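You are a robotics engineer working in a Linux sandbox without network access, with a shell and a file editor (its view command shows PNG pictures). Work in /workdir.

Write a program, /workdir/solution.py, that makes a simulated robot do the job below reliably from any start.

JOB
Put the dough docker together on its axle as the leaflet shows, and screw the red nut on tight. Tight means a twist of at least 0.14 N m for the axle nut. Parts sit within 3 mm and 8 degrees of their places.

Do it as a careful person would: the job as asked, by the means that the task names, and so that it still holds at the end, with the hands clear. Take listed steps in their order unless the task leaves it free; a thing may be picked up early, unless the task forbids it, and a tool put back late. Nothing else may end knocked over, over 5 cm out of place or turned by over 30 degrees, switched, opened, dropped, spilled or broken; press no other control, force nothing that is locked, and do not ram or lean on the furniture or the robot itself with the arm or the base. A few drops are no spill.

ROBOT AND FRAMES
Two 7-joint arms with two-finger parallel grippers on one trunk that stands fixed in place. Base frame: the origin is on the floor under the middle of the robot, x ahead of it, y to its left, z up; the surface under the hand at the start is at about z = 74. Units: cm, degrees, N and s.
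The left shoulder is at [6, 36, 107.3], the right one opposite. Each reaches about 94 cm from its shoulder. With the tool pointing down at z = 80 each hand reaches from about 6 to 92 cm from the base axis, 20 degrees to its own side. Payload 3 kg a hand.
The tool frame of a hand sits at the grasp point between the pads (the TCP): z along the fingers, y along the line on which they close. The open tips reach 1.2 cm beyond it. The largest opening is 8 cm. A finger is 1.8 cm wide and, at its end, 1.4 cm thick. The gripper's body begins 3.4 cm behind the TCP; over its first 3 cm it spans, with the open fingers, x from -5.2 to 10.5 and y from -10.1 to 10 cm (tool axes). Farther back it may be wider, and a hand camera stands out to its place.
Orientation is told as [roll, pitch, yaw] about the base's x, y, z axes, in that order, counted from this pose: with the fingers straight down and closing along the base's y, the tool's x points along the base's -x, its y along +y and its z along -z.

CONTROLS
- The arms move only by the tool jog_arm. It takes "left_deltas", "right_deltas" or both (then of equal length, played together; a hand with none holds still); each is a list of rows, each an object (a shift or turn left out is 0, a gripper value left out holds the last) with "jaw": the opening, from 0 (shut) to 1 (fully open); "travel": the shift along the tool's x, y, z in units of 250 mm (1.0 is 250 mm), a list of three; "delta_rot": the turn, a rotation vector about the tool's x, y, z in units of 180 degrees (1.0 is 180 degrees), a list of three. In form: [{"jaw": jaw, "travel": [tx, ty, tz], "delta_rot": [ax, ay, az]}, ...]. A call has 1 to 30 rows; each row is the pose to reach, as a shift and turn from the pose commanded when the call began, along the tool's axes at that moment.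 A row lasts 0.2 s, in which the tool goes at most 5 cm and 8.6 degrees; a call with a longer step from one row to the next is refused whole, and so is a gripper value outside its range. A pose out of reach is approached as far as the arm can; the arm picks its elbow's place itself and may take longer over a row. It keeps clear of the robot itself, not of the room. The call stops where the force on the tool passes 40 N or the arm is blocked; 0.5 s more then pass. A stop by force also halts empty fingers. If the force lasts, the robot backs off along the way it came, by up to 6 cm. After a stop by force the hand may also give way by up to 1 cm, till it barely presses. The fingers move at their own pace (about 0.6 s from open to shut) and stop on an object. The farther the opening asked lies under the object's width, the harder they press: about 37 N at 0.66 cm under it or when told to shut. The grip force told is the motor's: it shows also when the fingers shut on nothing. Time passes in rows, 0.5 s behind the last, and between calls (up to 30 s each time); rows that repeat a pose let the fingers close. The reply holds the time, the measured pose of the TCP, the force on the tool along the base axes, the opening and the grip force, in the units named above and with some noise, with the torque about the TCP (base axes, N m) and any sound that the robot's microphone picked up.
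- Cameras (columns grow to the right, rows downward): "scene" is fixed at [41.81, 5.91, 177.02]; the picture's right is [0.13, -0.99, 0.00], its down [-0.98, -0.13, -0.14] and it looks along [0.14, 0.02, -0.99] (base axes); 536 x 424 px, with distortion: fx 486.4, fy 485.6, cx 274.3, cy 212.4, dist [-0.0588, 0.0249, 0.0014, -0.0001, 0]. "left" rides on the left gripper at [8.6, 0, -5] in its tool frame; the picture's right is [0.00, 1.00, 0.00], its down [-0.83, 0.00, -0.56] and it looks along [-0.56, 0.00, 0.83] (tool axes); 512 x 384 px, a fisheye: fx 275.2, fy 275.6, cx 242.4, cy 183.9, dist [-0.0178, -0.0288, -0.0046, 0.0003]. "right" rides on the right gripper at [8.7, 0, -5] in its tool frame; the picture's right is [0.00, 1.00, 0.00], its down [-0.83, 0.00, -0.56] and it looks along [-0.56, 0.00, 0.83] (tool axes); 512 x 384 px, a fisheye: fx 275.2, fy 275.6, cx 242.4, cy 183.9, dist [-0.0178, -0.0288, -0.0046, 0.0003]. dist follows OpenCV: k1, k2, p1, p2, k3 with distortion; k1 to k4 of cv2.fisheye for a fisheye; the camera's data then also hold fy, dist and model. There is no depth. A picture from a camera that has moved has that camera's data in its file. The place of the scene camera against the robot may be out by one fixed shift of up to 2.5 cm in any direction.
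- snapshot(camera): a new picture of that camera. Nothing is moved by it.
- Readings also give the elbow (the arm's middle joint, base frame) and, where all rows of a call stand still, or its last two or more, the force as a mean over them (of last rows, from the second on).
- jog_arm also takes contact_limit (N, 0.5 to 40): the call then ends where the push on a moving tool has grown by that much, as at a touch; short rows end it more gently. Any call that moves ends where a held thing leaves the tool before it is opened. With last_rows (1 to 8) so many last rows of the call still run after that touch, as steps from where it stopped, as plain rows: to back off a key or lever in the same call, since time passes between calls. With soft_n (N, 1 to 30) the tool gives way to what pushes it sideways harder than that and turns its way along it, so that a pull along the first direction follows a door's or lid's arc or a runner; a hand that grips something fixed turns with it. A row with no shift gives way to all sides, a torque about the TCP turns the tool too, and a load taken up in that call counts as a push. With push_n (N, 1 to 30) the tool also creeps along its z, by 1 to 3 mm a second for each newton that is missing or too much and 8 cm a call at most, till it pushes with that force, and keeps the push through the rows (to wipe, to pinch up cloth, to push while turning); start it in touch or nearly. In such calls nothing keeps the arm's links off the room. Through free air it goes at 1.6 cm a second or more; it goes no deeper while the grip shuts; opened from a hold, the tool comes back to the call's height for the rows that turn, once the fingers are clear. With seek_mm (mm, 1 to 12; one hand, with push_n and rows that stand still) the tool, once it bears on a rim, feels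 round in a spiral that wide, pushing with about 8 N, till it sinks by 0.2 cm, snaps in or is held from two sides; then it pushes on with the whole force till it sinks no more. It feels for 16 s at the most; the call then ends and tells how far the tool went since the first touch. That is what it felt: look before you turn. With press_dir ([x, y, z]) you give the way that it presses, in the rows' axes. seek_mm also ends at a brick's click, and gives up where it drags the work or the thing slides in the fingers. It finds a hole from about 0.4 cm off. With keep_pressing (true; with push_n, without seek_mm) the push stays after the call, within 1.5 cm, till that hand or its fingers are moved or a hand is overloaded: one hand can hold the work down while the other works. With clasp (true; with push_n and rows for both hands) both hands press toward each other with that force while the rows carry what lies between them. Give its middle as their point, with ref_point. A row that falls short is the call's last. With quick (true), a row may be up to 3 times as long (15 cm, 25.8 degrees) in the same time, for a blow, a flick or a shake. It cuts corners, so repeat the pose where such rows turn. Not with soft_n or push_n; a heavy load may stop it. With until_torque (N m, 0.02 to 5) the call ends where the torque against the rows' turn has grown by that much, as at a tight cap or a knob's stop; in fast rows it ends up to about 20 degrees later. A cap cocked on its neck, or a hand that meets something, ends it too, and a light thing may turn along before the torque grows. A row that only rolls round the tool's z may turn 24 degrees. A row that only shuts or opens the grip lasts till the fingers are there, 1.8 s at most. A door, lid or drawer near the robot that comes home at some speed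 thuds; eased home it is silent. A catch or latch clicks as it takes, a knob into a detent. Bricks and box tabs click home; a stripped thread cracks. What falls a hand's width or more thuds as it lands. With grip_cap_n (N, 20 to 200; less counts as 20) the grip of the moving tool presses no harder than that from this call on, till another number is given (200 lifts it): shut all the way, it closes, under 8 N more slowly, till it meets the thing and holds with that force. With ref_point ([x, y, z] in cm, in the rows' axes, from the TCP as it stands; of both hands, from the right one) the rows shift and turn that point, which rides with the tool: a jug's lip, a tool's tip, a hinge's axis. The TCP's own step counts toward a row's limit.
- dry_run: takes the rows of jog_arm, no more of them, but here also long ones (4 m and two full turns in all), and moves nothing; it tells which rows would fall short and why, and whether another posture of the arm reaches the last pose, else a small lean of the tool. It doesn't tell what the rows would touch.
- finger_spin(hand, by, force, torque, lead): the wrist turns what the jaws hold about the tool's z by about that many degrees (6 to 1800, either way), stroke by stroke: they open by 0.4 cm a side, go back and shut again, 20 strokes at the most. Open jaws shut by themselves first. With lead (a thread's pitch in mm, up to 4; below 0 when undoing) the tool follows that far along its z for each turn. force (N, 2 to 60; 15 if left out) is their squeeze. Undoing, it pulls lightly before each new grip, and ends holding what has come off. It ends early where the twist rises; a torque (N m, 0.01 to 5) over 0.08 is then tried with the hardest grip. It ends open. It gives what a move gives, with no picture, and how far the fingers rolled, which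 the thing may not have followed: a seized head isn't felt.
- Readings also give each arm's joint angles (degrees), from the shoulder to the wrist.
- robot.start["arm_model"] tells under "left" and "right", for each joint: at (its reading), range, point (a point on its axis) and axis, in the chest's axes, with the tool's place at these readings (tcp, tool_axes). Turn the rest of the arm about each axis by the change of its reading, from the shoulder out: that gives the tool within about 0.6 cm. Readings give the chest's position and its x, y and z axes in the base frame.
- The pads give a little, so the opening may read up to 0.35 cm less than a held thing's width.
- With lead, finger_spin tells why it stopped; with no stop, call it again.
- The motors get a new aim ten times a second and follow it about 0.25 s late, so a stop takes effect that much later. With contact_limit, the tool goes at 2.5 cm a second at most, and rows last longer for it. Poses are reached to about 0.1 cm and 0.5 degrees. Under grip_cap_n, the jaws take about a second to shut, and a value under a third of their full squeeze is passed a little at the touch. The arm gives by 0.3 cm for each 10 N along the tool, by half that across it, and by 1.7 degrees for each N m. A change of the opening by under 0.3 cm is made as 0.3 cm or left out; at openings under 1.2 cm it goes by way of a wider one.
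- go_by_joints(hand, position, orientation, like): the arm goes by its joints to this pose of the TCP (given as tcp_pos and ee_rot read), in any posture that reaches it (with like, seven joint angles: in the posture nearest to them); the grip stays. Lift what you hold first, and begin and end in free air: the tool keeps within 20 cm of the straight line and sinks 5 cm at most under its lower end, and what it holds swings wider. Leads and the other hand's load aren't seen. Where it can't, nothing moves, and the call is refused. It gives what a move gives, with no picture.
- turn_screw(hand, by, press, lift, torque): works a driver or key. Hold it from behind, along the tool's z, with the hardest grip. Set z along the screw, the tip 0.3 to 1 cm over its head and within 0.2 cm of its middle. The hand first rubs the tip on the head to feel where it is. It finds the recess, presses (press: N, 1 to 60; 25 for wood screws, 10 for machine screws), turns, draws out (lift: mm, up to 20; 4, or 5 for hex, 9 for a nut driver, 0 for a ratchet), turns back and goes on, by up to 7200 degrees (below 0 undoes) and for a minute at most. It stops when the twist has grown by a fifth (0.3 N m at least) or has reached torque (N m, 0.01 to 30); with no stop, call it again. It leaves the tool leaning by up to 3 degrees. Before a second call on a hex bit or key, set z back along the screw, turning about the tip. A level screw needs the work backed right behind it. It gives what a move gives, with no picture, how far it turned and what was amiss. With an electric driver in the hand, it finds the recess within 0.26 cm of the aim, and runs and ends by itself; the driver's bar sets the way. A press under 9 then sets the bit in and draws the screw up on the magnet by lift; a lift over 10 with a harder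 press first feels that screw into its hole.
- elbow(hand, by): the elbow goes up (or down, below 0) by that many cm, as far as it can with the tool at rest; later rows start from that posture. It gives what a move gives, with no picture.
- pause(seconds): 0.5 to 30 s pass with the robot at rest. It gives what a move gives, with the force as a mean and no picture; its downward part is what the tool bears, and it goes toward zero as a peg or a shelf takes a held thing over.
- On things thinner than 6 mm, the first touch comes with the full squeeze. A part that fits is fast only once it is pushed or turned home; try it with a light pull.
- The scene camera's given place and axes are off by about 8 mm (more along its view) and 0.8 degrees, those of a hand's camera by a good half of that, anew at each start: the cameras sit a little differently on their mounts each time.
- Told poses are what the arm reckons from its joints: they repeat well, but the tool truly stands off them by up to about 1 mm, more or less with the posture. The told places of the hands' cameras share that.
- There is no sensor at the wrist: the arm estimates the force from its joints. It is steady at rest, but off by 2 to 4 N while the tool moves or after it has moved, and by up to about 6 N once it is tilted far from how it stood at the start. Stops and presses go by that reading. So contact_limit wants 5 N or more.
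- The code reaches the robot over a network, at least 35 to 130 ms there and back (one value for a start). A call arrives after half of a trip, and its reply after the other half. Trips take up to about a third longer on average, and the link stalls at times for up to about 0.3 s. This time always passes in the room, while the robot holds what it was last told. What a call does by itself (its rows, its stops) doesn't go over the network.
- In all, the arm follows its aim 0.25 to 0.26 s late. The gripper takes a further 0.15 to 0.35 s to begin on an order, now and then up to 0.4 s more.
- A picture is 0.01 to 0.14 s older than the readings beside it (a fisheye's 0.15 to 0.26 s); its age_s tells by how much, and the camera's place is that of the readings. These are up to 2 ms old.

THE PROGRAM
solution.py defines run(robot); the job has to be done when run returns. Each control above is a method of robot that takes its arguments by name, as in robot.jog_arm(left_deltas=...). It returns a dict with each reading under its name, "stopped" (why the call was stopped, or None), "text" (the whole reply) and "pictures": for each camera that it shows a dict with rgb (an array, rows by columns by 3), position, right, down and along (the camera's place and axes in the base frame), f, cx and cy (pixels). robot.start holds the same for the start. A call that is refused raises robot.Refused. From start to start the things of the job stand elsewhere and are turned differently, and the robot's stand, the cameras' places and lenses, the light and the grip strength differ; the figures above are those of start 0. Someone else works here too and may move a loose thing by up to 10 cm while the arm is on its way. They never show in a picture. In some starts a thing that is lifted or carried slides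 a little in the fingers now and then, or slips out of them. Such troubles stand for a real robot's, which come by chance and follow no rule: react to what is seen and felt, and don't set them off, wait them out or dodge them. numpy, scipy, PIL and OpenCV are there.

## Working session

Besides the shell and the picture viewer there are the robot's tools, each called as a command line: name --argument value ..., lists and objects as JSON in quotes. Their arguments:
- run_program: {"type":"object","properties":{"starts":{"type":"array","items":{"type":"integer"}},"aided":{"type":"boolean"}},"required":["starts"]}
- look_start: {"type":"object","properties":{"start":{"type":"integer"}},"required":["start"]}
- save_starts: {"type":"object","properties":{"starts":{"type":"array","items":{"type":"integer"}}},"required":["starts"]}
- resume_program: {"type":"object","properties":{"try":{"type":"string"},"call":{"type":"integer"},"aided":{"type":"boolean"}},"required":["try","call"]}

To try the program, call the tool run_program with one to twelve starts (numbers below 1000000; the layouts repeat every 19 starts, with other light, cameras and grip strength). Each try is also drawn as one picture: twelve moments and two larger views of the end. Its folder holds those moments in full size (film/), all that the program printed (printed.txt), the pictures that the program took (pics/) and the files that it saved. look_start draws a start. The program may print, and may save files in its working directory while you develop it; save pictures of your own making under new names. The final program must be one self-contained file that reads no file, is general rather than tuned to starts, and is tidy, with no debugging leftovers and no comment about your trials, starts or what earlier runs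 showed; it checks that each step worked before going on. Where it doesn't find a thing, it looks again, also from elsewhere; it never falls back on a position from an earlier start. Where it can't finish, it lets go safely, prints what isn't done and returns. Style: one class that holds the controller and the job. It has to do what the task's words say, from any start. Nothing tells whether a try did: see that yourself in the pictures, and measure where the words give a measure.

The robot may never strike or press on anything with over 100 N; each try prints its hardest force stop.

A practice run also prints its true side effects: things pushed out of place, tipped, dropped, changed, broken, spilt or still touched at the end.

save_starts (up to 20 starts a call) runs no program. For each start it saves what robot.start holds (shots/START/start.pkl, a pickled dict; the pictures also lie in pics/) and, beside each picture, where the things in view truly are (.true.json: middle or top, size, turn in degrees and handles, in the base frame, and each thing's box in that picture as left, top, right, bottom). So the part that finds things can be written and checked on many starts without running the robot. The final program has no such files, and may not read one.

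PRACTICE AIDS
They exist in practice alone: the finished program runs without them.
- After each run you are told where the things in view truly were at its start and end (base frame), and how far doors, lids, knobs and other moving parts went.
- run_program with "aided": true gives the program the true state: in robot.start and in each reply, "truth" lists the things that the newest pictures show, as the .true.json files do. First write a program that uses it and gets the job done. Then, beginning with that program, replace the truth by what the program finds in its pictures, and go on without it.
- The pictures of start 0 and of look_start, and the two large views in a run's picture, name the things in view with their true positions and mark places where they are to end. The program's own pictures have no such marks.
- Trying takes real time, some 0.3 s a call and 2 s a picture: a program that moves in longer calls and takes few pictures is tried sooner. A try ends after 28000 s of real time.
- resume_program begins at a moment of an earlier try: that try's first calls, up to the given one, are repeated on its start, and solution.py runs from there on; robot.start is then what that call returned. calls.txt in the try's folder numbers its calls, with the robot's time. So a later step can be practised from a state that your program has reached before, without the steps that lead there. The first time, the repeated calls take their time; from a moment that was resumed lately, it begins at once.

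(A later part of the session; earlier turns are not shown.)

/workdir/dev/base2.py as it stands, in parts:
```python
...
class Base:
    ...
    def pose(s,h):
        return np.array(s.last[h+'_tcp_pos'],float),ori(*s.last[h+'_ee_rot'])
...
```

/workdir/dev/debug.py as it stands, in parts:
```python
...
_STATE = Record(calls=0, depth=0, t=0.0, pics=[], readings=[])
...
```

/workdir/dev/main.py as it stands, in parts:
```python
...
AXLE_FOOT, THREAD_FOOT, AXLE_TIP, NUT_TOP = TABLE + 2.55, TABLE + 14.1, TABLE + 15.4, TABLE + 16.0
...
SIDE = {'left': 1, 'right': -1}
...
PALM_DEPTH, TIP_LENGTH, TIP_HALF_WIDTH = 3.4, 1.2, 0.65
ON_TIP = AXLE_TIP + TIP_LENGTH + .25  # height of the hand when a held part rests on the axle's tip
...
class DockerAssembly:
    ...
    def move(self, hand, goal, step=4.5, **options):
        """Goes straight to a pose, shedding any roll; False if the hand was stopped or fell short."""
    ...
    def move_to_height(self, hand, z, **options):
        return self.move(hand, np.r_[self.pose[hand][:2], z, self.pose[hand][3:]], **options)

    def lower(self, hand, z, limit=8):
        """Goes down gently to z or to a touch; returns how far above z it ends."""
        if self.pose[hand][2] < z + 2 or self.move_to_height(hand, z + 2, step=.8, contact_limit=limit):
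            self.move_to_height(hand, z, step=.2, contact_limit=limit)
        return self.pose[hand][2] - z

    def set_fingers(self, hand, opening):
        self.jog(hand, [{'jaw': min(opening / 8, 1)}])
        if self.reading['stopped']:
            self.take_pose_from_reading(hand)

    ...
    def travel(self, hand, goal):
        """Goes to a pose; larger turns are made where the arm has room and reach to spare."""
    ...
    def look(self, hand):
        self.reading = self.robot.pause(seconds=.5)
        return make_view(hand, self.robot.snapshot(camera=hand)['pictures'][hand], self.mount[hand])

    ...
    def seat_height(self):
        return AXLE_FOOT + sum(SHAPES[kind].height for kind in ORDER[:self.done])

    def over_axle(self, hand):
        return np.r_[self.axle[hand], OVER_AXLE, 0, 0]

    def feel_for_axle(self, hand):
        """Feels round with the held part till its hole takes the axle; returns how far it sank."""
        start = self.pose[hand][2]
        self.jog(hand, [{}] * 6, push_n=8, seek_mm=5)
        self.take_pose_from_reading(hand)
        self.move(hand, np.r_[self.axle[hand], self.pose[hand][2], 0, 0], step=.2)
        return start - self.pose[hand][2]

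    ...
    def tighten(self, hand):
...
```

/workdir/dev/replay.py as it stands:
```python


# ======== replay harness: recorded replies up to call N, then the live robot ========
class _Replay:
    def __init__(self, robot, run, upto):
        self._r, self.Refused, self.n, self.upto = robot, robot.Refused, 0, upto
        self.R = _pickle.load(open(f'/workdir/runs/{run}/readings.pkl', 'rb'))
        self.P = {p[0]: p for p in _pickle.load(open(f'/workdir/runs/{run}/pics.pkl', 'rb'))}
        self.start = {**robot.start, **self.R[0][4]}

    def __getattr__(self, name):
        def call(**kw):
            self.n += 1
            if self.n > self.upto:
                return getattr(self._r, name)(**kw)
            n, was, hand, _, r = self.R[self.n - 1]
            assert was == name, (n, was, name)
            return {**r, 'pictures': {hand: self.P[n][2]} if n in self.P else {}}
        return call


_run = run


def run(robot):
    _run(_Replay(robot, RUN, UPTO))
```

```bash
cd /workdir && sed -n 720,1100p dev/main.py; cat dev/x11.py; cat rp.sh; cat mk.sh
```

```text
                             and not self.hidden(view.eye, old.foot, radius))
            old.trust -= in_plain_view
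            if old.trust >= 0:
                kept.append(old)
        for new in seen:
            same = [old for old in self.parts if old.kind == new.kind and length(new.foot - old.foot) < 1]
            new.trust = 2 if same else 1
        self.parts = kept + seen
        self.unclutter()

    def unclutter(self):
        for part in self.parts:
            self.clutter &= length(GRID - part.foot[:2]) > part.sure * (SHAPES[part.kind].radius + 2)

    def forget(self, gone):
        self.parts = [part for part in self.parts if part is not gone]

    def look_for_parts(self, hand):
        view = self.look(hand)
        self.update_parts(view, sightings(view, self.parts))
        return view

    def known(self, kind):
        return [part for part in self.parts if part.kind == kind]

    def needed(self, kind):
        return ORDER[self.done:].count(kind)

    def search(self, kind, attempt):
        """Looks over the table again, from other places each time, till no part of this kind is missing."""
        self.astray, axle = kind, self.stack.middle
        shift = np.array([(0, 0, 0, 0, 0), (-8, -8, -4, 30, 0), (-4, 6, -2, -60, 0)][attempt % 3])
        for hand in sorted(SIDE, key=lambda hand: self.pose[hand][2]):
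            self.make_way_for(hand)
            self.set_fingers(hand, 8)
            poses = [np.r_[axle - [4, 0], 100, SIDE[hand] * yaw, 15] for yaw in (0, -150) if hand in self.axle]
            for pose in poses + [mirrored(hand, pose + shift) for pose in SURVEY]:
                if self.travel(hand, pose):
                    self.look_for_parts(hand)
                    if sum(part.sure for part in self.known(kind)) >= self.needed(kind) and self.plan(kind):
                        return

    # ------------------------------------------------------------ planning

    def obstacles(self, but=None):
        return self.fixed + [solid(part.foot, part.foot[2] + SHAPES[part.kind].height, SHAPES[part.kind].radius)
                             for part in self.parts if part is not but]

    def to_clutter(self, points):
        """Distance from points to the things that are not known; they are taken to be 7 cm high."""
        beside = cv2.distanceTransform(np.uint8(~self.clutter), cv2.DIST_L2, 5) * CELL
        cells = np.clip((points[..., :2] - CORNER) / CELL, 0, np.array(beside.shape) - 1).astype(int)
        return np.hypot(beside[cells[..., 0], cells[..., 1]], np.maximum(points[..., 2] - TABLE - 7, 0))

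    def room_at(self, points, but=None):
        return np.minimum(self.to_clutter(points), distance_to(self.obstacles(but), points))

    def clearance(self, hand, poses, opening, but=None):
        outline = hand_outline(opening)
        points = poses[:, None, :3] + outline @ tool_axes(poses[:, 3], poses[:, 4]).transpose(0, 2, 1)
        housings = arm_posture(self.shoulder[hand], poses)[3]
        over_table = points[:, outline[:, 2] <= -PALM_DEPTH, 2].min(1) - TABLE
        return np.min([self.room_at(points, but).min(1), over_table, distance_to(self.fixed, housings).min(1) - 5.2], 0)

    def pose_costs(self, hand, poses, opening, but=None):
        """How awkward each pose at the table is; infinite where the arm can't take it."""
        spare, bend, roll, _ = arm_posture(self.shoulder[hand], poses)
        from_other_hand = length(poses[:, :2] - mirrored(hand, PARK)[:2] * [1, -1])
        usable = (spare > .25) & (bend > 5) & (-195 < roll) & (roll < 100) & (from_other_hand > 26)
        room = np.zeros(len(poses))
        if usable.any():
            room[usable] = self.clearance(hand, poses[usable], opening, but)
        way_there = poses - self.pose[hand]
        costs = (4 * np.maximum(1.6 - room, 0) ** 2 + 2 * np.maximum(1.3 - spare, 0) + np.maximum(25 - bend, 0) / 20
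                 + abs(poses[:, 4]) / 20 + abs(roll + 10) / 400
                 + np.minimum(length(way_there[:, :2]) / 20 + length(way_there[:, 3:]) / 40, .5))
        return np.where(room > .25, costs, np.inf)

    def grasp_for(self, part, hand, upright):
        """The best way for a hand to grip a part: upright and centred, or else in any way."""
        yaw, tilt, off_centre, costs = grips(part, upright)
        xy = part.foot[:2] + (off_centre + .25 * np.sin(np.radians(tilt)))[:, None] * heading(yaw)
        poses = np.column_stack([xy, TABLE + grip_height(tilt), yaw, tilt])
        eyes = poses[:, :3] + tool_axes(yaw, tilt) @ CAMERA_IN_TOOL + [0, 0, 8]
        release, release_costs = best_release(part, yaw, tilt)
        costs += (release_costs + self.pose_costs(hand, poses, open_width(part.kind), part)
                  + 5 * self.hidden(eyes, np.broadcast_to(part.foot, eyes.shape), .8 * SHAPES[part.kind].radius))
        for failed in self.failed[hand]:
            costs += 2 * (length((poses - failed) / [3, 3, 3, 35, 15]) < 1)
        best, direct = costs.argmin(), upright and part.sure and hand in self.axle
        return Record(part=part, hand=hand, pose=poses[best], release=release[best], direct=direct,
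                      cost=costs[best] + 3 * (not direct) - 6 * (not part.sure) + (2 - part.trust) / 4)

    def best_grasp(self, parts, hands):
        """A direct grasp can take the part straight to the axle. Parts that lie askew are put right first."""
        options = []
        for upright in (True, False):
            options += [self.grasp_for(part, hand, upright) for part in parts for hand in hands]
            best = min(options, key=lambda grasp: grasp.cost, default=None)
            if best and (best.direct and best.cost < EASY or not upright and np.isfinite(best.cost)):
                return best
        return None

    def plan(self, kind):
        return self.best_grasp(self.known(kind), SIDE)

    def shut_in(self):
        """The parts that will be hard to get at once the stack is high."""
        top, self.stack.top = self.stack.top, THREAD_FOOT
        parts = [part for part in self.parts if length(part.foot[:2] - self.stack.middle) < 18
                 and all(self.grasp_for(part, hand, True).cost > EASY for hand in SIDE)]
        self.stack.top = top
        return parts

    # ------------------------------------------------------------ handling

    def approach(self, wanted):
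        """Brings a hand over one of the parts that wanted() lists, as seen in a close picture; returns the grasp."""
        for _ in range(5):
            grasp = self.best_grasp(wanted(), SIDE)
            if not grasp:
                break
            hand, aim = grasp.hand, grasp.part
            self.make_way_for(hand)
            self.set_fingers(hand, open_width(aim.kind))
            if self.travel(hand, grasp.pose + [0, 0, 8, 0, 0]):
                self.look_for_parts(hand)
                self.forget(aim)
                still_there = [part for part in self.known(aim.kind) if length(part.foot - aim.foot) < 1.5]
                closer = self.best_grasp(still_there, [hand])
                if closer:
                    return closer
            self.failed[hand].append(grasp.pose)
        return None

    def examine(self, grasp):
        """Looks from several sides at a part that may have tumbled, and plans the grasp anew."""
        hand, part = grasp.hand, grasp.part
        poses = np.array([np.r_[part.foot[:2] - 6 * heading(yaw), OVER_AXLE, yaw, 0]
                          for yaw in SIDE[hand] * np.array([30, -60, -150])])
        views = [part.view] + self.look_from(hand, poses[np.isfinite(self.pose_costs(hand, poses, 8))])
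        find_lie([view for view in views if not self.hidden(view.eye, part.foot, SHAPES[part.kind].radius)], part)
        return self.best_grasp([part], [hand])

    def pick(self, grasp):
        """Grips the part and lifts it; the grasp stays direct only if it felt as expected."""
        hand, pose, hover = grasp.hand, grasp.pose, grasp.pose + [0, 0, 8, 0, 0]
        if self.travel(hand, hover):
            short = self.lower(hand, pose[2])
            if short < 1.4:
                self.set_fingers(hand, 0)
                self.forget(grasp.part)
                grasp.direct &= short < .3 and self.holds_well(hand, grasp.part.kind)
            self.move_to_height(hand, hover[2])
        if not self.holds(hand):
            self.failed[hand].append(pose)
        return self.holds(hand)

    def set_down(self, hand, tilt):
        """Puts the held part on a clear spot from which a hand can take it upright."""
        spots = self.stack.middle + lattice(np.arange(-24, 9, 2), np.arange(-26, 27, 2))
        room = np.minimum(self.room_at(at_height(spots, TABLE)), 8)
        stretch = np.min([abs(length(spots - self.shoulder[other][:2]) - 62) for other in self.axle], 0)
        worth = room - np.maximum(stretch - 8, 0) - length(spots - self.pose[hand][:2]) / 25
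        index, yaw = lattice(np.argsort(-worth)[:60], range(-210, 211, 30)).astype(int).T
        poses = np.column_stack(np.broadcast_arrays(*spots[index].T, TABLE + grip_height(tilt), yaw, tilt))
        opening = self.width(hand) + 1.5
        costs = self.pose_costs(hand, poses, opening) - worth[index]
        for best in np.argsort(costs)[:12:4]:
            pose = poses[best]
            if self.holds(hand) and np.isfinite(costs[best]) and self.travel(hand, pose + [0, 0, 8, 0, 0]):
                self.lower(hand, pose[2])
                self.set_fingers(hand, opening)
                self.cross(hand, np.r_[pose[:4], 0], pose[2] + 12)
        if self.holds(hand):
            self.lower(hand, TABLE + grip_height(self.pose[hand][4]))
            self.set_fingers(hand, opening)
            self.move_to_height(hand, OVER_AXLE)

    def put_aside(self, grasp):
        """Sets the part down if the hand still has it, and looks at what lies below."""
        if self.holds(grasp.hand):
            self.set_down(grasp.hand, grasp.release)
        self.set_fingers(grasp.hand, open_width(grasp.part.kind))
        self.look_for_parts(grasp.hand)

    def make_room(self):
        """Moves the parts that the growing stack would shut in to open spots."""
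        for _ in range(6):
            grasp = self.approach(self.shut_in)
            if not grasp:
                break
            self.pick(grasp)
            self.put_aside(grasp)

    def seat_height(self):
        return AXLE_FOOT + sum(SHAPES[kind].height for kind in ORDER[:self.done])

    def over_axle(self, hand):
        return np.r_[self.axle[hand], OVER_AXLE, 0, 0]

    def feel_for_axle(self, hand):
        """Feels round with the held part till its hole takes the axle; returns how far it sank."""
        start = self.pose[hand][2]
        self.jog(hand, [{}] * 6, push_n=8, seek_mm=5)
        self.take_pose_from_reading(hand)
        self.move(hand, np.r_[self.axle[hand], self.pose[hand][2], 0, 0], step=.2)
        return start - self.pose[hand][2]

    def thread_on(self, hand, kind):
        """Lowers the held part onto the shaft and lets it go; False if the hole was not found.

        A part that binds on the shaft is let go too: lifting it would pull the frame out of its stand.
        """
        goal = max(self.seat_height() + grip_height(0) + .1, AXLE_TIP - PALM_DEPTH + .6)
        if self.lower(hand, goal, 15) > .4 and self.holds(hand):
            self.feel_for_axle(hand)
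            self.lower(hand, goal, 15)
        if self.pose[hand][2] > ON_TIP - .7:
            return False
        self.set_fingers(hand, open_width(kind))
        return True

    def spin(self, hand):
        """Turns the nut by up to two turns; True if the twist rose to the full torque almost at once."""
        for _ in range(2):  # a push leaves the arm's aim off its reading, which only the first move shows
            self.move(hand, np.r_[self.axle[hand], self.seat_height() + 2, self.pose[hand][3], 0])
        self.reading = self.robot.finger_spin(hand=hand, by=720, force=15, torque=TIGHT_TORQUE, lead=THREAD_PITCH_MM)
        self.take_pose_from_reading(hand)
        return 'rose to the torque' in self.reading['text'] and self.reading['fingers rolled'] < 60

    def tighten(self, hand):
        self.set_fingers(hand, 5)
        for _ in range(8):
            tight = self.spin(hand)
            if tight or self.width(hand) < 1:
                break
        self.set_fingers(hand, 5)
        return tight

    def nut_is_down(self, hand):
        """Feels the height of the nut's top with shut fingers."""
        self.move_to_height(hand, OVER_AXLE)
        self.set_fingers(hand, 0)
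        proud = self.lower(hand, NUT_TOP + TIP_LENGTH, 6)
        self.move_to_height(hand, OVER_AXLE)
        return proud < .2

    def screw_on(self, hand):
        """Sets the held nut on the axle and turns it till it is tight; False if it did not take the thread."""
        self.lower(hand, ON_TIP - 1, 6)
        if self.feel_for_axle(hand) < .25 and self.pose[hand][2] > ON_TIP - .35:
            return False
        for _ in range(3):
            if not self.tighten(hand):
                return False
            if self.nut_is_down(hand):
                return True
            self.reseat_frame(hand)
        raise RuntimeError('the nut is tight but stands too high')

    def top_score(self, hand, kind):
        """How much the top of the stack looks like a part of this kind that lies in its place."""
        view, shape = self.look(hand), SHAPES[kind]
        toward = np.degrees(np.arctan2(*(view.eye[:2] - self.axle[hand])[::-1]))
        radii, ways = np.linspace(shape.bore + .15, shape.body - .15, 6), heading(toward + np.arange(-40, 41, 10))
        face = at_height(self.axle[hand] + radii[:, None, None] * ways, self.seat_height() + shape.height)
        cues = colour_cues(tint_at(view, project(view, face)))
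        cues['wheel'] = 1 - np.max(list(cues.values()), 0)
        return cues[kind].mean()

    def on_top(self, hand, kind):
        return any(self.travel(hand, self.over_axle(hand) - [0, 0, 0, SIDE[hand] * yaw, 0])
                   and self.top_score(hand, kind) > .75 for yaw in (0, 60))

    def fit_on(self, hand, kind):
        """Fits the part that is held over the axle; True if it is then seen in its place."""
        fitted = self.screw_on(hand) if kind == 'nut' else self.thread_on(hand, kind)
        self.move_to_height(hand, OVER_AXLE)
        return fitted and self.on_top(hand, kind)

    def regain(self, hand, kind):
        """Deals with a part that slipped out, in case it landed on the axle; True if it is then in its place.

        A nut that sits on the tip is gripped again. Fingers astride the shaft push any other part down it.
        """
        self.set_fingers(hand, open_width(kind) if kind == 'nut' else 1.4)
        if not self.travel(hand, self.over_axle(hand)):
            return False
        if kind != 'nut':
            self.lower(hand, max(self.seat_height() + SHAPES[kind].height + .3, AXLE_TIP - 1.5) + TIP_LENGTH)
        elif self.lower(hand, AXLE_TIP + .6) < 1:
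            self.set_fingers(hand, SHAPES[kind].width - .7)
            if self.holds(hand):
                return self.fit_on(hand, kind)
        self.set_fingers(hand, open_width(kind))
        return kind != 'nut' and self.on_top(hand, kind)

    def reseat_frame(self, hand):
        """Pinches the bare axle upright from two sides and presses it down, in case the frame has left its seat."""
        z = max(self.seat_height() + .7, THREAD_FOOT - 2) + TIP_LENGTH
        self.set_fingers(hand, 6)
        for yaw in (0, 90, 0):
            if self.travel(hand, self.over_axle(hand) - [0, 0, 0, SIDE[hand] * yaw, 0]) and self.lower(hand, z) < .5:
                self.set_fingers(hand, 0)
                self.lower(hand, z - .5, 6)
                self.set_fingers(hand, 6)

    def put_on(self, hand, kind):
        if self.travel(hand, self.over_axle(hand)) and self.holds_well(hand, kind) and self.fit_on(hand, kind):
            return True
        return not self.holds(hand) and self.regain(hand, kind)

    def next_grasp(self, kind, attempt):
        if len(self.known(kind)) < self.needed(kind) or not self.plan(kind):
            self.search(kind, attempt)
        grasp = self.approach(lambda: self.known(kind))
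        return self.examine(grasp) if grasp and self.astray and SHAPES[kind].leans else grasp

    def add_part(self, kind):
        """Puts the next part in its place. One that can't go there as it is held is set down and taken anew."""
        self.astray, misses = None, 0
        for attempt in range(14):
            grasp = self.next_grasp(kind, attempt)
            picked = grasp and self.pick(grasp)
            if picked and grasp.direct and self.put_on(grasp.hand, kind):
                return
            if not picked or grasp.direct:
                self.astray = kind
            missed_axle = picked and grasp.direct and self.holds_well(grasp.hand, kind)
            if grasp:
                self.put_aside(grasp)
            if missed_axle:
                misses += 1
                if misses > 4:
                    break
                self.reseat_frame(grasp.hand)
                if misses > 1:
                    self.check_axle()
        raise RuntimeError(f'the {kind} could not be put on the axle')

    def retire(self, hand):
        """Lets go safely of whatever the hand still holds, and takes the hand out of the way."""
        if self.holds(hand):
            if length(self.pose[hand][:3] - [*self.stack.middle, THREAD_FOOT]) < 2.5:
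                self.set_fingers(hand, self.width(hand) + 1.5)
            else:
                self.set_down(hand, 0)
        self.park(hand)

    def run(self):
        try:
            self.survey()
            self.make_room()
            for kind in ORDER:
                self.add_part(kind)
                self.stack.top = self.seat_height() + SHAPES[kind].height
                self.done += 1
        except (RuntimeError, ValueError, self.robot.Refused) as trouble:
            print(f'Stopped: {trouble}. Not done: {", ".join(ORDER[self.done:])}.')
        for hand in sorted(SIDE, key=lambda hand: self.pose[hand][2]):
            try:
                self.retire(hand)
            except self.robot.Refused as trouble:
                print(f'The {hand} hand could not be taken away: {trouble}')


def run(robot):
    DockerAssembly(robot).run()


# ======== staged perch at the end ========
class Probe(DockerAssembly):
    n = 0
    def p(self, label):
        self.look('right'); T = _STATE.readings[-1][4]['truth']
        print(label, self.reading['right_tcp_pos'], [(t['name'][:6], t['centre'], t['tilt']) for t in T if t['name'] in ('axle nut', 'docker frame')])
    def perch(self, h, dy):
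        self.set_fingers(h, 0); self.move_to_height(h, 90.9)
        self.move(h, self.pose[h] + [0, dy, 0, 0, 0], step=.3)
        self.lower(h, 90.1, 5); self.set_fingers(h, 5); self.move(h, np.r_[self.axle[h], self.pose[h][2:]]); self.p('perched')
    def tighten(self, h):
        r = super().tighten(h); self.p(f'tightened {r}')
        self.n += 1
        if self.n == 1: self.perch(h, .45)
        return r
    def nut_is_down(self, h):
        r = super().nut_is_down(h); self.p(f'down {r}'); return r
    def screw_on(self, h):
        r = super().screw_on(h)
        for dy in (-.5, .7, .3):
            self.set_fingers(h, 5); self.move(h, np.r_[self.axle[h], 90.1, self.pose[h][3], 0]); self.perch(h, dy)
            if not self.nut_is_down(h):
                self.reseat_frame(h); self.tighten(h); self.nut_is_down(h)
        return r
DockerAssembly = Probe
#!/bin/sh
# usage: rp.sh RUN UPTO [extra.py]
cd /workdir; cat dev/main.py dev/debug.py $3 dev/replay.py > solution.py; echo "RUN, UPTO = '$1', $2" >> solution.py
#!/bin/sh
cd /workdir; cat dev/main.py dev/debug.py > solution.py; python -c "import solution" && echo built
```

```bash
cd /workdir && ls runs | tail -8; cat runs/046*/printed.txt | tail -40; cat dev/debug.py; cat dev/replay.py
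```

```text
043_start317
043_start318
043_start319
043_start320
043_start321
044_start319
045_start319
046_start319
tightened True [63.35, 10.96, 90.16] [('axle n', [63.3, 11.0, 89.1], 0), ('docker', [63.3, 3.6, 82.8], 0)]
perched [63.3, 10.92, 90.47] [('axle n', [63.3, 11.3, 89.5], 1), ('docker', [63.3, 4.1, 82.9], 1)]
down False [63.3, 10.94, 93.37] [('axle n', [63.3, 11.3, 89.5], 1), ('docker', [63.3, 4.1, 82.9], 1)]
tightened True [63.33, 10.88, 90.1] [('axle n', [63.2, 10.9, 89.5], 1), ('docker', [63.3, 3.7, 82.9], 1)]
down False [63.34, 10.87, 93.12] [('axle n', [63.2, 10.9, 89.5], 1), ('docker', [63.3, 3.7, 82.9], 1)]
tightened True [63.34, 10.92, 90.16] [('axle n', [63.3, 10.9, 89.5], 1), ('docker', [63.3, 3.7, 82.9], 1)]
down False [63.36, 10.84, 93.32] [('axle n', [63.3, 10.9, 89.5], 1), ('docker', [63.3, 3.7, 82.9], 1)]
Stopped: the nut is tight but stands too high. Not done: nut.


# ======== practice hook ========
import functools, time as _time, pickle as _pickle, traceback as _tb
np.set_printoptions(precision=2, suppress=True, linewidth=200)
_LOG = []
_STATE = Record(calls=0, depth=0, t=0.0, pics=[], readings=[])


def note(*a):
    _LOG.append(f'{_STATE.calls:4d} {_STATE.t:7.1f} ' + '  ' * _STATE.depth + ' '.join(_fmt(x) for x in a))


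def _fmt(x):
    if isinstance(x, Record):
        if hasattr(x, 'pose') and hasattr(x, 'part'):
            return f'<{x.part.kind} {x.part.foot} {x.hand} {x.pose} rel={x.release} sure={x.part.sure} lean={x.part.lean},{x.part.toward} direct={x.direct} cost={x.cost:.1f}>'
        if hasattr(x, 'rgb'):
            return '<view>'
        if hasattr(x, 'foot'):
            return f'<{x.kind} {x.foot}>'
        return '<rec>'
    if callable(x):
        return ''
    if isinstance(x, (float, np.floating)):
        return f'{x:.2f}'
    if isinstance(x, (list, tuple)):
        return '[' + ' '.join(_fmt(y) for y in x) + ']'
    return str(x)


class _Spy:
    def __init__(self, robot):
        self._r = robot
        self.start, self.Refused = robot.start, robot.Refused

    def __getattr__(self, name):
        def call(**kw):
            _STATE.calls += 1
            r = getattr(self._r, name)(**kw)
            _STATE.t = r.get('time', _STATE.t)
            hand = kw.get('hand') or kw.get('camera') or ('left' if 'left_deltas' in kw else 'right')
            if name == 'snapshot':
                _STATE.pics.append((_STATE.calls, hand, r['pictures'][hand], r.get('truth'), r.get(f'{hand}_tcp_pos'), r.get(f'{hand}_ee_rot')))
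            _STATE.readings.append((_STATE.calls, name, hand, {k: v for k, v in kw.items() if 'deltas' not in k}, {k: v for k, v in r.items() if k != 'pictures'}))
            extra = [k for k in r if k not in self.start and k not in ('stopped', 'text', 'pictures', 'truth', 'taken', 'stops so far') and 'mean force' not in k and 'joints allow' not in k and 'hardest' not in k and 'stopped in' not in k]
            if name == 'finger_spin':
                note('= rolled', r.get('fingers rolled'), 'rose' in r['text'])
            if r.get('stopped') or name == 'elbow' or (extra and name != 'finger_spin'):
                note('!', name, hand, (r.get('stopped') or '').replace('stopped in ', '').split('; the commanded')[0], 'pos', r.get(f'{hand}_tcp_pos'), 'w', r.get(f'{hand}_grip_width'), {k: r[k] for k in extra})
            return r
        return call


def _wrap(name):
    f = getattr(DockerAssembly, name, None)
    if f is None:
        return

    @functools.wraps(f)
    def g(self, *a, **k):
        quiet = name in _QUIET
        if not quiet:
            note('>', name, *a)
            _STATE.depth += 1
        try:
            r = f(self, *a, **k)
        finally:
            _STATE.depth -= not quiet
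        if quiet:
            note('=', name, *(() if name == 'best_grasp' else a), '->', r, *([self.width(a[0])] if name == 'holds' else []))
        elif r is not None:
            note('<', name, r)
        if name == 'check_axle':
            note('NEWAXLE', self.axle)
        if name == 'survey':
            note('axle', self.axle, 'mount', self.mount)
            note('parts', self.parts)
        return r
    setattr(DockerAssembly, name, g)


def _peek(name):
    f = getattr(DockerAssembly, name)

    def g(self, hand, *a):
        self.look(hand)
        truth, tcp = _STATE.readings[-1][4].get('truth'), self.pose[hand][:3]
        if truth:
            t = min([t for t in truth if t['name'] in ('pin wheel', 'end disc', 'wheel spacer', 'axle nut')], key=lambda t: length(np.array(t['centre']) - tcp))
            note('HELD', t['name'], 'centre-tcp', np.array(t['centre']) - tcp, 'tilt', t.get('tilt'), 'w', self.width(hand))
        return f(self, hand, *a)
    setattr(DockerAssembly, name, g)


_peek('thread_on')
_peek('screw_on')
_QUIET = ['best_grasp', 'lower', 'holds', 'top_score', 'feel_for_axle']
for _n in _QUIET + ['survey', 'search', 'approach', 'pick', 'set_down', 'thread_on', 'screw_on', 'add_part', 'examine', 'regain', 'make_room', 'check_axle', 'reseat_frame', 'nut_is_down']:
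    _wrap(_n)


def run(robot):
    t0 = _time.process_time()
    try:
        DockerAssembly(_Spy(robot)).run()
    except Exception:
        print(_tb.format_exc()[-600:])
        note(_tb.format_exc())
    note('cpu', _time.process_time() - t0)
    open('log.txt', 'w').write('\n'.join(_LOG) + '\n')
    _pickle.dump(_STATE.pics, open('pics.pkl', 'wb'))
    _pickle.dump(_STATE.readings, open('readings.pkl', 'wb'))


# ======== replay harness: recorded replies up to call N, then the live robot ========
class _Replay:
    def __init__(self, robot, run, upto):
        self._r, self.Refused, self.n, self.upto = robot, robot.Refused, 0, upto
        self.R = _pickle.load(open(f'/workdir/runs/{run}/readings.pkl', 'rb'))
        self.P = {p[0]: p for p in _pickle.load(open(f'/workdir/runs/{run}/pics.pkl', 'rb'))}
        self.start = {**robot.start, **self.R[0][4]}

    def __getattr__(self, name):
        def call(**kw):
            self.n += 1
            if self.n > self.upto:
                return getattr(self._r, name)(**kw)
            n, was, hand, _, r = self.R[self.n - 1]
            assert was == name, (n, was, name)
            return {**r, 'pictures': {hand: self.P[n][2]} if n in self.P else {}}
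        return call


_run = run


def run(robot):
    _run(_Replay(robot, RUN, UPTO))
```

```bash
cd /workdir && tail -150 runs/046*/log.txt | cut -c1-230
```

```text
 629   847.8     = holds left -> True 4.72
 629   847.8     = holds left -> True 4.72
 629   847.8   < pick True
 632   850.9   = holds left -> True 4.72
 632   850.9   > thread_on left wheel
 636   857.0     = lower left 86.60 15 -> 0.00
 637   858.2   < thread_on True
 640   860.2   = top_score left wheel -> 0.97
 640   860.2 > add_part spacer
 640   860.2   = best_grasp -> <spacer [57.29  5.65 74.  ] right [ 57.21   5.65  75.6    0.   -20.  ] rel=-20 sure=True lean=0,0 direct=False cost=5.4>
 640   860.2   > approach 
 640   860.2     = best_grasp -> <spacer [57.29  5.65 74.  ] right [ 57.21   5.65  75.6    0.   -20.  ] rel=-20 sure=True lean=0,0 direct=False cost=5.4>
 656   880.9     = best_grasp -> <spacer [57.26  5.67 74.  ] right [ 57.18   5.67  75.6    0.   -20.  ] rel=-20 sure=True lean=0,0 direct=False cost=4.6>
 656   880.9   < approach <spacer [57.26  5.67 74.  ] right [ 57.18   5.67  75.6    0.   -20.  ] rel=-20 sure=True lean=0,0 direct=False cost=4.6>
 656   880.9   > pick <spacer [57.26  5.67 74.  ] right [ 57.18   5.67  75.6    0.   -20.  ] rel=-20 sure=True lean=0,0 direct=False cost=4.6>
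 659   888.5     = lower right 75.60 -> 0.00
 660   889.6     = holds right -> True 1.72
 661   890.7     = holds right -> True 1.72
 661   890.7     = holds right -> True 1.72
 661   890.7   < pick True
 661   890.7   = holds right -> True 1.72
 661   890.7   > set_down right -20
 661   890.7     = holds right -> True 1.72
 666   898.9     = lower right 75.60 -> 0.00
 669   902.4     = holds right -> False 3.23
 669   902.4     = holds right -> False 3.23
 669   902.4     = holds right -> False 3.23
 672   904.2   = best_grasp -> <spacer [51.21  9.1  74.  ] left [ 51.21   9.1   75.45 -40.     0.  ] rel=0 sure=True lean=0,0 direct=True cost=0.8>
 672   904.2   > approach 
 672   904.2     = best_grasp -> <spacer [51.21  9.1  74.  ] left [ 51.21   9.1   75.45 -40.     0.  ] rel=0 sure=True lean=0,0 direct=True cost=0.8>
 686   922.9     = best_grasp -> <spacer [51.16  9.1  74.  ] left [ 51.16   9.1   75.45 -40.     0.  ] rel=0 sure=True lean=0,0 direct=True cost=0.0>
 686   922.9   < approach <spacer [51.16  9.1  74.  ] left [ 51.16   9.1   75.45 -40.     0.  ] rel=0 sure=True lean=0,0 direct=True cost=0.0>
 686   922.9   > pick <spacer [51.16  9.1  74.  ] left [ 51.16   9.1   75.45 -40.     0.  ] rel=0 sure=True lean=0,0 direct=True cost=0.0>
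 689   929.5     = lower left 75.45 -> 0.00
 690   930.5     = holds left -> True 1.78
 691   931.6     = holds left -> True 1.78
 691   931.6     = holds left -> True 1.78
 691   931.6   < pick True
 697   938.2   = holds left -> True 1.78
 697   938.2   > thread_on left spacer
 701   944.3     = lower left 86.70 15 -> 0.00
 702   945.5   < thread_on True
 705   947.5   = top_score left spacer -> 1.00
 705   947.5 > add_part wheel
 705   947.5   = best_grasp -> <wheel [36.59 20.02 74.  ] left [ 36.59  20.02  75.45 -52.21   0.  ] rel=0 sure=True lean=0,0 direct=True cost=1.2>
 705   947.5   > approach 
 705   947.5     = best_grasp -> <wheel [36.59 20.02 74.  ] left [ 36.59  20.02  75.45 -52.21   0.  ] rel=0 sure=True lean=0,0 direct=True cost=1.2>
 715   959.4     = best_grasp -> <wheel [36.67 19.9  74.  ] left [ 36.67  19.9   75.45 -52.38   0.  ] rel=0 sure=True lean=0,0 direct=True cost=0.7>
 715   959.4   < approach <wheel [36.67 19.9  74.  ] left [ 36.67  19.9   75.45 -52.38   0.  ] rel=0 sure=True lean=0,0 direct=True cost=0.7>
 715   959.4   > pick <wheel [36.67 19.9  74.  ] left [ 36.67  19.9   75.45 -52.38   0.  ] rel=0 sure=True lean=0,0 direct=True cost=0.7>
 718   966.2     = lower left 75.45 -> 0.00
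 719   967.9     = holds left -> True 4.72
 720   968.9     = holds left -> True 4.72
 720   968.9     = holds left -> True 4.72
 720   968.9   < pick True
 728   978.1   = holds left -> True 4.72
 728   978.1   > thread_on left wheel
 732   983.8     = lower left 87.70 15 -> 0.00
 733   984.8   < thread_on True
 736   986.8   = top_score left wheel -> 0.96
 736   986.8 > add_part disc
 736   986.8   = best_grasp -> <disc [73.77 -2.06 74.  ] left [ 73.77  -2.06  75.45 -50.     0.  ] rel=0 sure=True lean=0,0 direct=True cost=6.3>
 736   986.8   > approach 
 736   986.8     = best_grasp -> <disc [73.77 -2.06 74.  ] left [ 73.77  -2.06  75.45 -50.     0.  ] rel=0 sure=True lean=0,0 direct=True cost=6.3>
 747  1004.3     = best_grasp -> <disc [74.3  -2.97 74.  ] left [74.3  -2.97 75.45 30.    0.  ] rel=0 sure=True lean=0,0 direct=True cost=1.0>
 747  1004.3   < approach <disc [74.3  -2.97 74.  ] left [74.3  -2.97 75.45 30.    0.  ] rel=0 sure=True lean=0,0 direct=True cost=1.0>
 747  1004.3   > pick <disc [74.3  -2.97 74.  ] left [74.3  -2.97 75.45 30.    0.  ] rel=0 sure=True lean=0,0 direct=True cost=1.0>
 757  1021.2     = lower left 75.45 -> 0.00
 758  1023.1     = holds left -> True 3.30
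 759  1024.1     = holds left -> True 3.30
 759  1024.1     = holds left -> True 3.30
 759  1024.1   < pick True
 765  1030.7   = holds left -> True 3.30
 765  1030.7   > thread_on left disc
 769  1035.9     = lower left 88.90 15 -> 0.00
 770  1037.0   < thread_on True
 773  1039.0   = top_score left disc -> 1.00
 773  1039.0 > add_part nut
 773  1039.0   = best_grasp -> <nut [45.5  -4.88 74.  ] right [45.5  -4.88 75.45 50.    0.  ] rel=0 sure=True lean=0,0 direct=True cost=0.5>
 773  1039.0   > approach 
 773  1039.0     = best_grasp -> <nut [45.5  -4.88 74.  ] right [45.5  -4.88 75.45 50.    0.  ] rel=0 sure=True lean=0,0 direct=True cost=0.5>
 790  1058.1     = best_grasp -> <nut [45.47 -4.94 74.  ] right [45.47 -4.94 75.45 50.    0.  ] rel=0 sure=True lean=0,0 direct=True cost=0.0>
 790  1058.1   < approach <nut [45.47 -4.94 74.  ] right [45.47 -4.94 75.45 50.    0.  ] rel=0 sure=True lean=0,0 direct=True cost=0.0>
 790  1058.1   > pick <nut [45.47 -4.94 74.  ] right [45.47 -4.94 75.45 50.    0.  ] rel=0 sure=True lean=0,0 direct=True cost=0.0>
 793  1064.8     = lower right 75.45 -> 0.00
 794  1065.9     = holds right -> True 2.69
 795  1066.8     = holds right -> True 2.69
 795  1066.8     = holds right -> True 2.69
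 795  1066.8   < pick True
 802  1074.9   = holds right -> True 2.69
 802  1074.9   > screw_on right
 806  1079.7     ! jog_arm right row 10 (right hand): the force on the tool changed by as much as was asked pos [63.37 11.00 90.68] w 2.69 {}
 806  1079.7     = lower right 89.85 6 -> 0.83
 807  1126.8     ! jog_arm right  pos [63.61 11.16 90.44] w 2.67 {'the right tool went since the first touch': [0.25, 0.16, -0.18]}
 808  1128.0     = feel_for_axle right -> 0.35
 812  1181.9     = rolled 720.00 False
 814  1233.2     = rolled 720.00 False
 816  1284.5     = rolled 720.00 False
 818  1297.6     = rolled 2.00 True
 818  1297.6     ! finger_spin right the twist at the wrist rose to the torque asked for pos [63.36 10.96 90.16] w 4.18 {'fingers rolled': 2.0, 'strokes': 2}
 825  1304.8     ! jog_arm right row 4 (right hand): the force on the tool changed by as much as was asked pos [63.38 11.44 90.51] w 2.67 {}
 825  1304.8     = lower right 90.10 5 -> 0.41
 829  1307.7     > nut_is_down right
 833  1313.6       ! jog_arm right row 10 (right hand): the force on the tool changed by as much as was asked pos [63.31 10.96 91.54] w 0.00 {}
 833  1313.6       = lower right 91.20 6 -> 0.34
 834  1314.3     < nut_is_down False
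 836  1315.4     > reseat_frame right
 842  1323.0       = lower right 90.05 -> 0.00
 844  1326.3       ! jog_arm right row 3 (right hand): the force on the tool changed by as much as was asked pos [63.35 10.93 90.07] w 2.73 {}
 844  1326.3       = lower right 89.55 6 -> 0.52
 855  1340.8       = lower right 90.05 -> 0.00
 857  1343.2       ! jog_arm right row 3 (right hand): the force on the tool changed by as much as was asked pos [63.38 10.96 90.10] w 2.73 {}
 857  1343.2       = lower right 89.55 6 -> 0.55
 868  1357.4       = lower right 90.05 -> 0.00
 870  1359.8       ! jog_arm right row 3 (right hand): the force on the tool changed by as much as was asked pos [63.28 10.91 90.01] w 2.73 {}
 870  1359.8       = lower right 89.55 6 -> 0.46
 874  1376.1     = rolled 2.00 True
 874  1376.1     ! finger_spin right the twist at the wrist rose to the torque asked for pos [63.33 10.88 90.10] w 4.28 {'fingers rolled': 2.0, 'strokes': 2}
 877  1378.3     > nut_is_down right
 881  1384.0       = lower right 91.20 6 -> 0.31
 882  1384.7     < nut_is_down False
 884  1385.8     > reseat_frame right
 890  1393.5       = lower right 90.05 -> 0.00
 892  1396.4       ! jog_arm right row 3 (right hand): the force on the tool changed by as much as was asked pos [63.35 10.94 90.09] w 2.73 {}
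 892  1396.4       = lower right 89.55 6 -> 0.54
 903  1410.8       = lower right 90.05 -> 0.00
 905  1414.2       ! jog_arm right row 3 (right hand): the force on the tool changed by as much as was asked pos [63.34 10.85 90.03] w 2.73 {}
 905  1414.2       = lower right 89.55 6 -> 0.48
 916  1428.2       = lower right 90.05 -> 0.00
 918  1430.7       ! jog_arm right row 3 (right hand): the force on the tool changed by as much as was asked pos [63.27 10.95 90.05] w 2.73 {}
 918  1430.7       = lower right 89.55 6 -> 0.50
 922  1447.1     = rolled 18.00 True
 922  1447.1     ! finger_spin right the twist at the wrist rose to the torque asked for pos [63.34 10.92 90.16] w 4.28 {'fingers rolled': 18.0, 'strokes': 2}
 925  1449.3     > nut_is_down right
 929  1455.2       ! jog_arm right row 10 (right hand): the force on the tool changed by as much as was asked pos [63.45 10.91 91.53] w 0.00 {}
 929  1455.2       = lower right 91.20 6 -> 0.33
 930  1455.9     < nut_is_down False
 932  1457.0     > reseat_frame right
 938  1464.6       = lower right 90.05 -> 0.00
 940  1467.5       ! jog_arm right row 3 (right hand): the force on the tool changed by as much as was asked pos [63.25 10.93 90.02] w 2.73 {}
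 940  1467.5       = lower right 89.55 6 -> 0.47
 951  1481.9       = lower right 90.05 -> 0.00
 953  1485.0       ! jog_arm right row 3 (right hand): the force on the tool changed by as much as was asked pos [63.32 10.89 90.08] w 2.73 {}
 953  1485.0       = lower right 89.55 6 -> 0.53
 964  1499.5       = lower right 90.05 -> 0.00
 966  1502.3       ! jog_arm right row 3 (right hand): the force on the tool changed by as much as was asked pos [63.32 10.93 90.08] w 2.73 {}
 966  1502.3       = lower right 89.55 6 -> 0.53
 967  1503.4 = holds right -> False 6.03
 975  1513.1 = holds left -> False 4.79
 975  1513.1 cpu 105.41
```

```bash
cd /workdir && cat > dev/x12.py <<'EOF'


# ======== staged perch at the end, other ways to seat it ========
class Probe(DockerAssembly):
    def p(self, label):
        self.look('right'); T = _STATE.readings[-1][4]['truth']
        print(label, self.reading['right_tcp_pos'], [(t['name'][:6], t['centre'], t['tilt']) for t in T if t['name'] in ('axle nut', 'docker frame')])
        return [t for t in T if t['name'] == 'axle nut'][0]['centre'][2] > 89.25
    def perch(self, h, d):
        self.set_fingers(h, 5); self.move(h, np.r_[self.axle[h], 90.9, 0, 0])
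        self.set_fingers(h, 0)
        self.move_to_height(h, 91.6, step=.3)
        self.move(h, self.pose[h] + [*d, 0, 0, 0], step=.3)
        self.lower(h, 90.1, 5); self.set_fingers(h, 5); self.move(h, np.r_[self.axle[h], self.pose[h][2:]]); return self.p(f'perched {d}')
    def reseat_frame(self, hand):
        z = max(self.seat_height() + .7, THREAD_FOOT - 2) + TIP_LENGTH
        self.set_fingers(hand, 6)
        for yaw in (0, 90, 0):
            if self.travel(hand, self.over_axle(hand) - [0, 0, 0, SIDE[hand] * yaw, 0]) and self.lower(hand, z) < .5:
                self.set_fingers(hand, 0)
                self.move_to_height(hand, z + .2)
                self.p('   lifted')
                self.lower(hand, z - .7, 6)
                self.set_fingers(hand, 6)
                self.p('   after')
    def screw_on(self, h):
        self.lower(h, ON_TIP - 1, 6)
        self.feel_for_axle(h)
        self.tighten(h); self.p('tight')
        for d in ((0, .45), (0, -.5), (.5, 0), (0, .3), (-.4, .3)):
            if self.perch(h, d):
                self.reseat_frame(h)
        return True
DockerAssembly = Probe
EOF
./rp.sh 043_start319 802 dev/x12.py; export OMP_NUM_THREADS=1; python -c "import solution"; awk '$1>=795 && $1<=812' runs/043_start319/log.txt | cut -c1-200
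```

```text
 795  1066.8     = holds right -> True 2.69
 795  1066.8     = holds right -> True 2.69
 795  1066.8   < pick True
 802  1074.9   = holds right -> True 2.69
 802  1074.9   > screw_on right
 806  1079.7     ! jog_arm right row 10 (right hand): the force on the tool changed by as much as was asked pos [63.37 11.00 90.68] w 2.69 {}
 806  1079.7     = lower right 89.85 6 -> 0.83
 807  1097.0     ! jog_arm right  pos [63.12 10.85 90.36] w 2.69 {'the right tool went since the first touch': [-0.24, -0.19, 0.06]}
 808  1097.9     = feel_for_axle right -> 0.32
 811  1151.0     = spin right 720 -> [720.00 False]
```

```bash
cd /workdir && ./rp.sh 043_start319 806 dev/x12.py; python -c "import solution" && echo ok
```

```text
ok
```

resume_program --try "runs/043_start319" --call 806 --aided true

```text
start 319: the program ran to its end; ended at 1080 s after 0 calls; force stops 0; side effects: dd nut is still touched; picture: runs/047_start319/film.png
truly, at the start (base frame, cm): end disc middle [74.3, -3.0, 74.4], turned -42.0 degrees; pin wheel middle [70.1, 13.1, 74.6], turned 126.0 degrees; wheel spacer middle [56.7, 21.5, 74.5], turned 39.0 degrees; pin wheel middle [65.4, 44.4, 74.6], turned 5.0 degrees; wheel spacer middle [45.5, -11.7, 74.5], turned 96.0 degrees; pin wheel middle [36.7, 20.0, 74.6], turned 173.0 degrees; wheel spacer middle [53.6, 2.4, 74.5], turned 89.0 degrees; pin wheel middle [58.4, 32.4, 74.6], turned -96.0 degrees; wheel spacer middle [71.5, 6.0, 74.5], turned 35.0 degrees; pin wheel middle [71.1, 25.3, 74.6], turned -102.0 degrees; end disc middle [51.4, 19.6, 74.4], turned -15.0 degrees; axle nut middle [45.5, -4.9, 74.9], turned 166.0 degrees; docker frame middle [63.3, 3.7, 82.8], turned -90.0 degrees; crank nut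 middle [70.3, -26.0, 74.9], turned -90.0 degrees; crank washer middle [62.3, -26.5, 74.2], turned -90.0 degrees; stone casing middle [63.8, -33.5, 76.6], turned -90.0 degrees
truly, at the end (base frame, cm): end disc middle [63.3, 11.0, 87.7], turned -73.0 degrees; pin wheel middle [63.3, 11.0, 78.0], turned 174.0 degrees; pin wheel middle [63.3, 11.0, 82.3], turned -135.0 degrees; pin wheel middle [63.3, 11.0, 86.7], turned -135.0 degrees; wheel spacer middle [63.3, 11.0, 85.6], turned 169.0 degrees; pin wheel middle [63.3, 11.0, 80.2], turned -79.0 degrees; pin wheel middle [63.3, 10.9, 84.5], turned -105.0 degrees; end disc middle [63.3, 10.9, 77.0], turned 4.0 degrees; axle nut middle [63.5, 11.0, 90.1], turned 116.0 degrees; docker frame middle [63.3, 3.6, 82.8], turned -90.0 degrees; dough docker leaflet middle [90.7, -2.1, 87.3], turned -85.0 degrees; crank nut middle [70.3, -26.0, 74.9], turned -90.0 degrees; crank washer middle [62.3, -26.5, 74.2], turned -90.0 degrees; stone spring middle [55.3, -26.5, 74.8], turned -90.0 degrees; crank grip middle [77.8, -27.5, 75.9], turned -90.0 degrees
**options)
           ~~~~~~~~~^^^^^^^^^^^^^^^^^^^^^^^^^^^^^^^^^^^^^^^^^^^^^^^^^^^^^^^^^^^^^^^^^^^^^
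  File "solution.py", line 537, in move
    went = self.jog(hand, rows, **options)
  File "solution.py", line 523, in jog
    self.reading = self.robot.jog_arm(**{f'{hand}_deltas': rows}, **options)
                   ~~~~~~~~~~~~~~~~~~^^^^^^^^^^^^^^^^^^^^^^^^^^^^^^^^^^^^^^^
  File "solution.py", line 1128, in call
    r = getattr(self._r, name)(**kw)
  File "solution.py", line 1252, in call
    assert was == name, (n, was, name)
           ^^^^^^^^^^^
AssertionError: (803, 'pause', 'jog_arm')
```

```bash
cd /workdir && sed -i 's/^        self.lower(h, ON_TIP - 1, 6)/        self.look(h); self.lower(h, ON_TIP - 1, 6)/' dev/x12.py && ./rp.sh 043_start319 806 dev/x12.py; python -c "import solution" && echo ok
```

```text
ok
```

resume_program --try "runs/043_start319" --call 806 --aided true

```text
start 319: the program ran to its end; ended at 1578 s after 268 calls; force stops 0; side effects: none; picture: runs/048_start319/film.png
truly, at the start (base frame, cm): end disc middle [74.3, -3.0, 74.4], turned -42.0 degrees; pin wheel middle [70.1, 13.1, 74.6], turned 126.0 degrees; wheel spacer middle [56.7, 21.5, 74.5], turned 39.0 degrees; pin wheel middle [65.4, 44.4, 74.6], turned 5.0 degrees; wheel spacer middle [45.5, -11.7, 74.5], turned 96.0 degrees; pin wheel middle [36.7, 20.0, 74.6], turned 173.0 degrees; wheel spacer middle [53.6, 2.4, 74.5], turned 89.0 degrees; pin wheel middle [58.4, 32.4, 74.6], turned -96.0 degrees; wheel spacer middle [71.5, 6.0, 74.5], turned 35.0 degrees; pin wheel middle [71.1, 25.3, 74.6], turned -102.0 degrees; end disc middle [51.4, 19.6, 74.4], turned -15.0 degrees; axle nut middle [45.5, -4.9, 74.9], turned 166.0 degrees; docker frame middle [63.3, 3.7, 82.8], turned -90.0 degrees; crank nut middle [70.3, -26.0, 74.9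], turned -90.0 degrees; crank washer middle [62.3, -26.5, 74.2], turned -90.0 degrees; stone casing middle [63.8, -33.5, 76.6], turned -90.0 degrees
truly, at the end (base frame, cm): end disc middle [63.3, 11.0, 88.0], turned -74.0 degrees; pin wheel middle [63.3, 11.3, 78.3], turned 173.0 degrees; pin wheel middle [63.3, 11.2, 82.7], turned -134.0 degrees; pin wheel middle [63.3, 11.1, 87.0], turned -134.0 degrees; wheel spacer middle [63.3, 11.1, 85.9], turned 171.0 degrees; pin wheel middle [63.3, 11.2, 80.5], turned -78.0 degrees; wheel spacer middle [63.3, 11.1, 83.8], turned 94.0 degrees; pin wheel middle [63.3, 11.1, 84.8], turned -103.0 degrees; end disc middle [63.3, 11.3, 77.3], turned 6.0 degrees; axle nut middle [63.3, 11.0, 89.5], turned 106.0 degrees; stone casing middle [63.8, -33.5, 76.6], turned -90.0 degrees; bed stone middle [55.3, -33.5, 74.8], turned -90.0 degrees; stone spring middle [55.3, -26.5, 74.8], turned -90.0 degrees; cork pad middle [55.3, -41.5, 74.4], turned -90.0 degrees; runner stone middle [63.3, -42.2, 75.0], turned -90.0 degrees; crank washer middle [62.3, -26.5, 74.2], turned -90.0 degrees
 1), ('docker', [63.3, 3.8, 82.9], 1)]
   lifted [63.27, 10.99, 90.17] [('axle n', [63.3, 11.0, 89.6], 2), ('docker', [63.3, 3.8, 83.0], 2)]
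   after [63.31, 11.0, 90.06] [('axle n', [63.3, 11.0, 89.5], 1), ('docker', [63.3, 3.8, 82.9], 1)]
perched (0, -0.5) [63.31, 10.9, 91.03] [('axle n', [63.3, 10.3, 89.6], 2), ('docker', [63.3, 3.2, 83.0], 2)]
   lifted [63.33, 10.89, 90.15] [('axle n', [63.3, 10.9, 89.6], 0), ('docker', [63.3, 3.6, 83.2], 0)]
   after [63.34, 10.98, 89.7] [('axle n', [63.3, 11.0, 89.1], 0), ('docker', [63.3, 3.6, 82.8], 0)]
   lifted [63.25, 10.93, 90.17] [('axle n', [63.2, 11.0, 89.3], 1), ('docker', [63.3, 3.7, 82.8], 1)]
   after [63.27, 10.95, 90.03] [('axle n', [63.3, 11.0, 89.1], 0), ('docker', [63.3, 3.6, 82.8], 0)]
   lifted [63.27, 10.95, 90.15] [('axle n', [63.3, 11.0, 89.3], 0), ('docker', [63.3, 3.7, 82.9], 0)]
   after [63.31, 10.86, 90.04] [('axle n', [63.3, 11.0, 89.1], 0), ('docker', [63.3, 3.6, 82.8], 0)]
perched (0.5, 0) [63.41, 10.91, 91.54] [('axle n', [63.3, 11.0, 89.1], 0), ('docker', [63.3, 3.6, 82.8], 0)]
perched (0, 0.3) [63.29, 10.91, 91.25] [('axle n', [63.3, 11.1, 89.5], 1), ('docker', [63.3, 3.9, 82.9], 1)]
   lifted [63.34, 10.94, 90.15] [('axle n', [63.3, 10.9, 89.6], 2), ('docker', [63.3, 3.8, 83.0], 2)]
   after [63.33, 10.97, 90.04] [('axle n', [63.3, 11.0, 89.5], 1), ('docker', [63.3, 3.8, 82.9], 1)]
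   lifted [63.32, 10.94, 90.13] [('axle n', [63.3, 11.0, 89.6], 2), ('docker', [63.3, 3.8, 83.0], 2)]
   after [63.33, 10.95, 90.02] [('axle n', [63.3, 11.0, 89.5], 1), ('docker', [63.3, 3.8, 82.9], 1)]
   lifted [63.37, 10.97, 90.15] [('axle n', [63.3, 11.0, 89.6], 2), ('docker', [63.3, 3.8, 83.0], 2)]
   after [63.4, 11.02, 90.04] [('axle n', [63.3, 11.1, 89.5], 1), ('docker', [63.3, 3.9, 82.9], 1)]
perched (-0.4, 0.3) [63.27, 10.91, 90.95] [('axle n', [63.3, 11.3, 89.5], 1), ('docker', [63.3, 4.1, 82.9], 1)]
   lifted [63.32, 10.93, 90.18] [('axle n', [63.3, 10.9, 89.6], 2), ('docker', [63.3, 3.8, 83.1], 2)]
   after [63.24, 10.94, 90.0] [('axle n', [63.3, 10.9, 89.5], 1), ('docker', [63.3, 3.7, 82.9], 1)]
   lifted [63.3, 10.9, 90.13] [('axle n', [63.3, 10.9, 89.6], 2), ('docker', [63.3, 3.8, 83.0], 2)]
   after [63.31, 10.93, 89.98] [('axle n', [63.3, 11.0, 89.5], 1), ('docker', [63.3, 3.8, 82.9], 1)]
   lifted [63.31, 10.97, 90.2] [('axle n', [63.3, 11.0, 89.6], 2), ('docker', [63.3, 3.8, 83.0], 2)]
   after [63.32, 11.0, 90.08] [('axle n', [63.3, 11.0, 89.5], 1), ('docker', [63.3, 3.8, 82.9], 1)]
```

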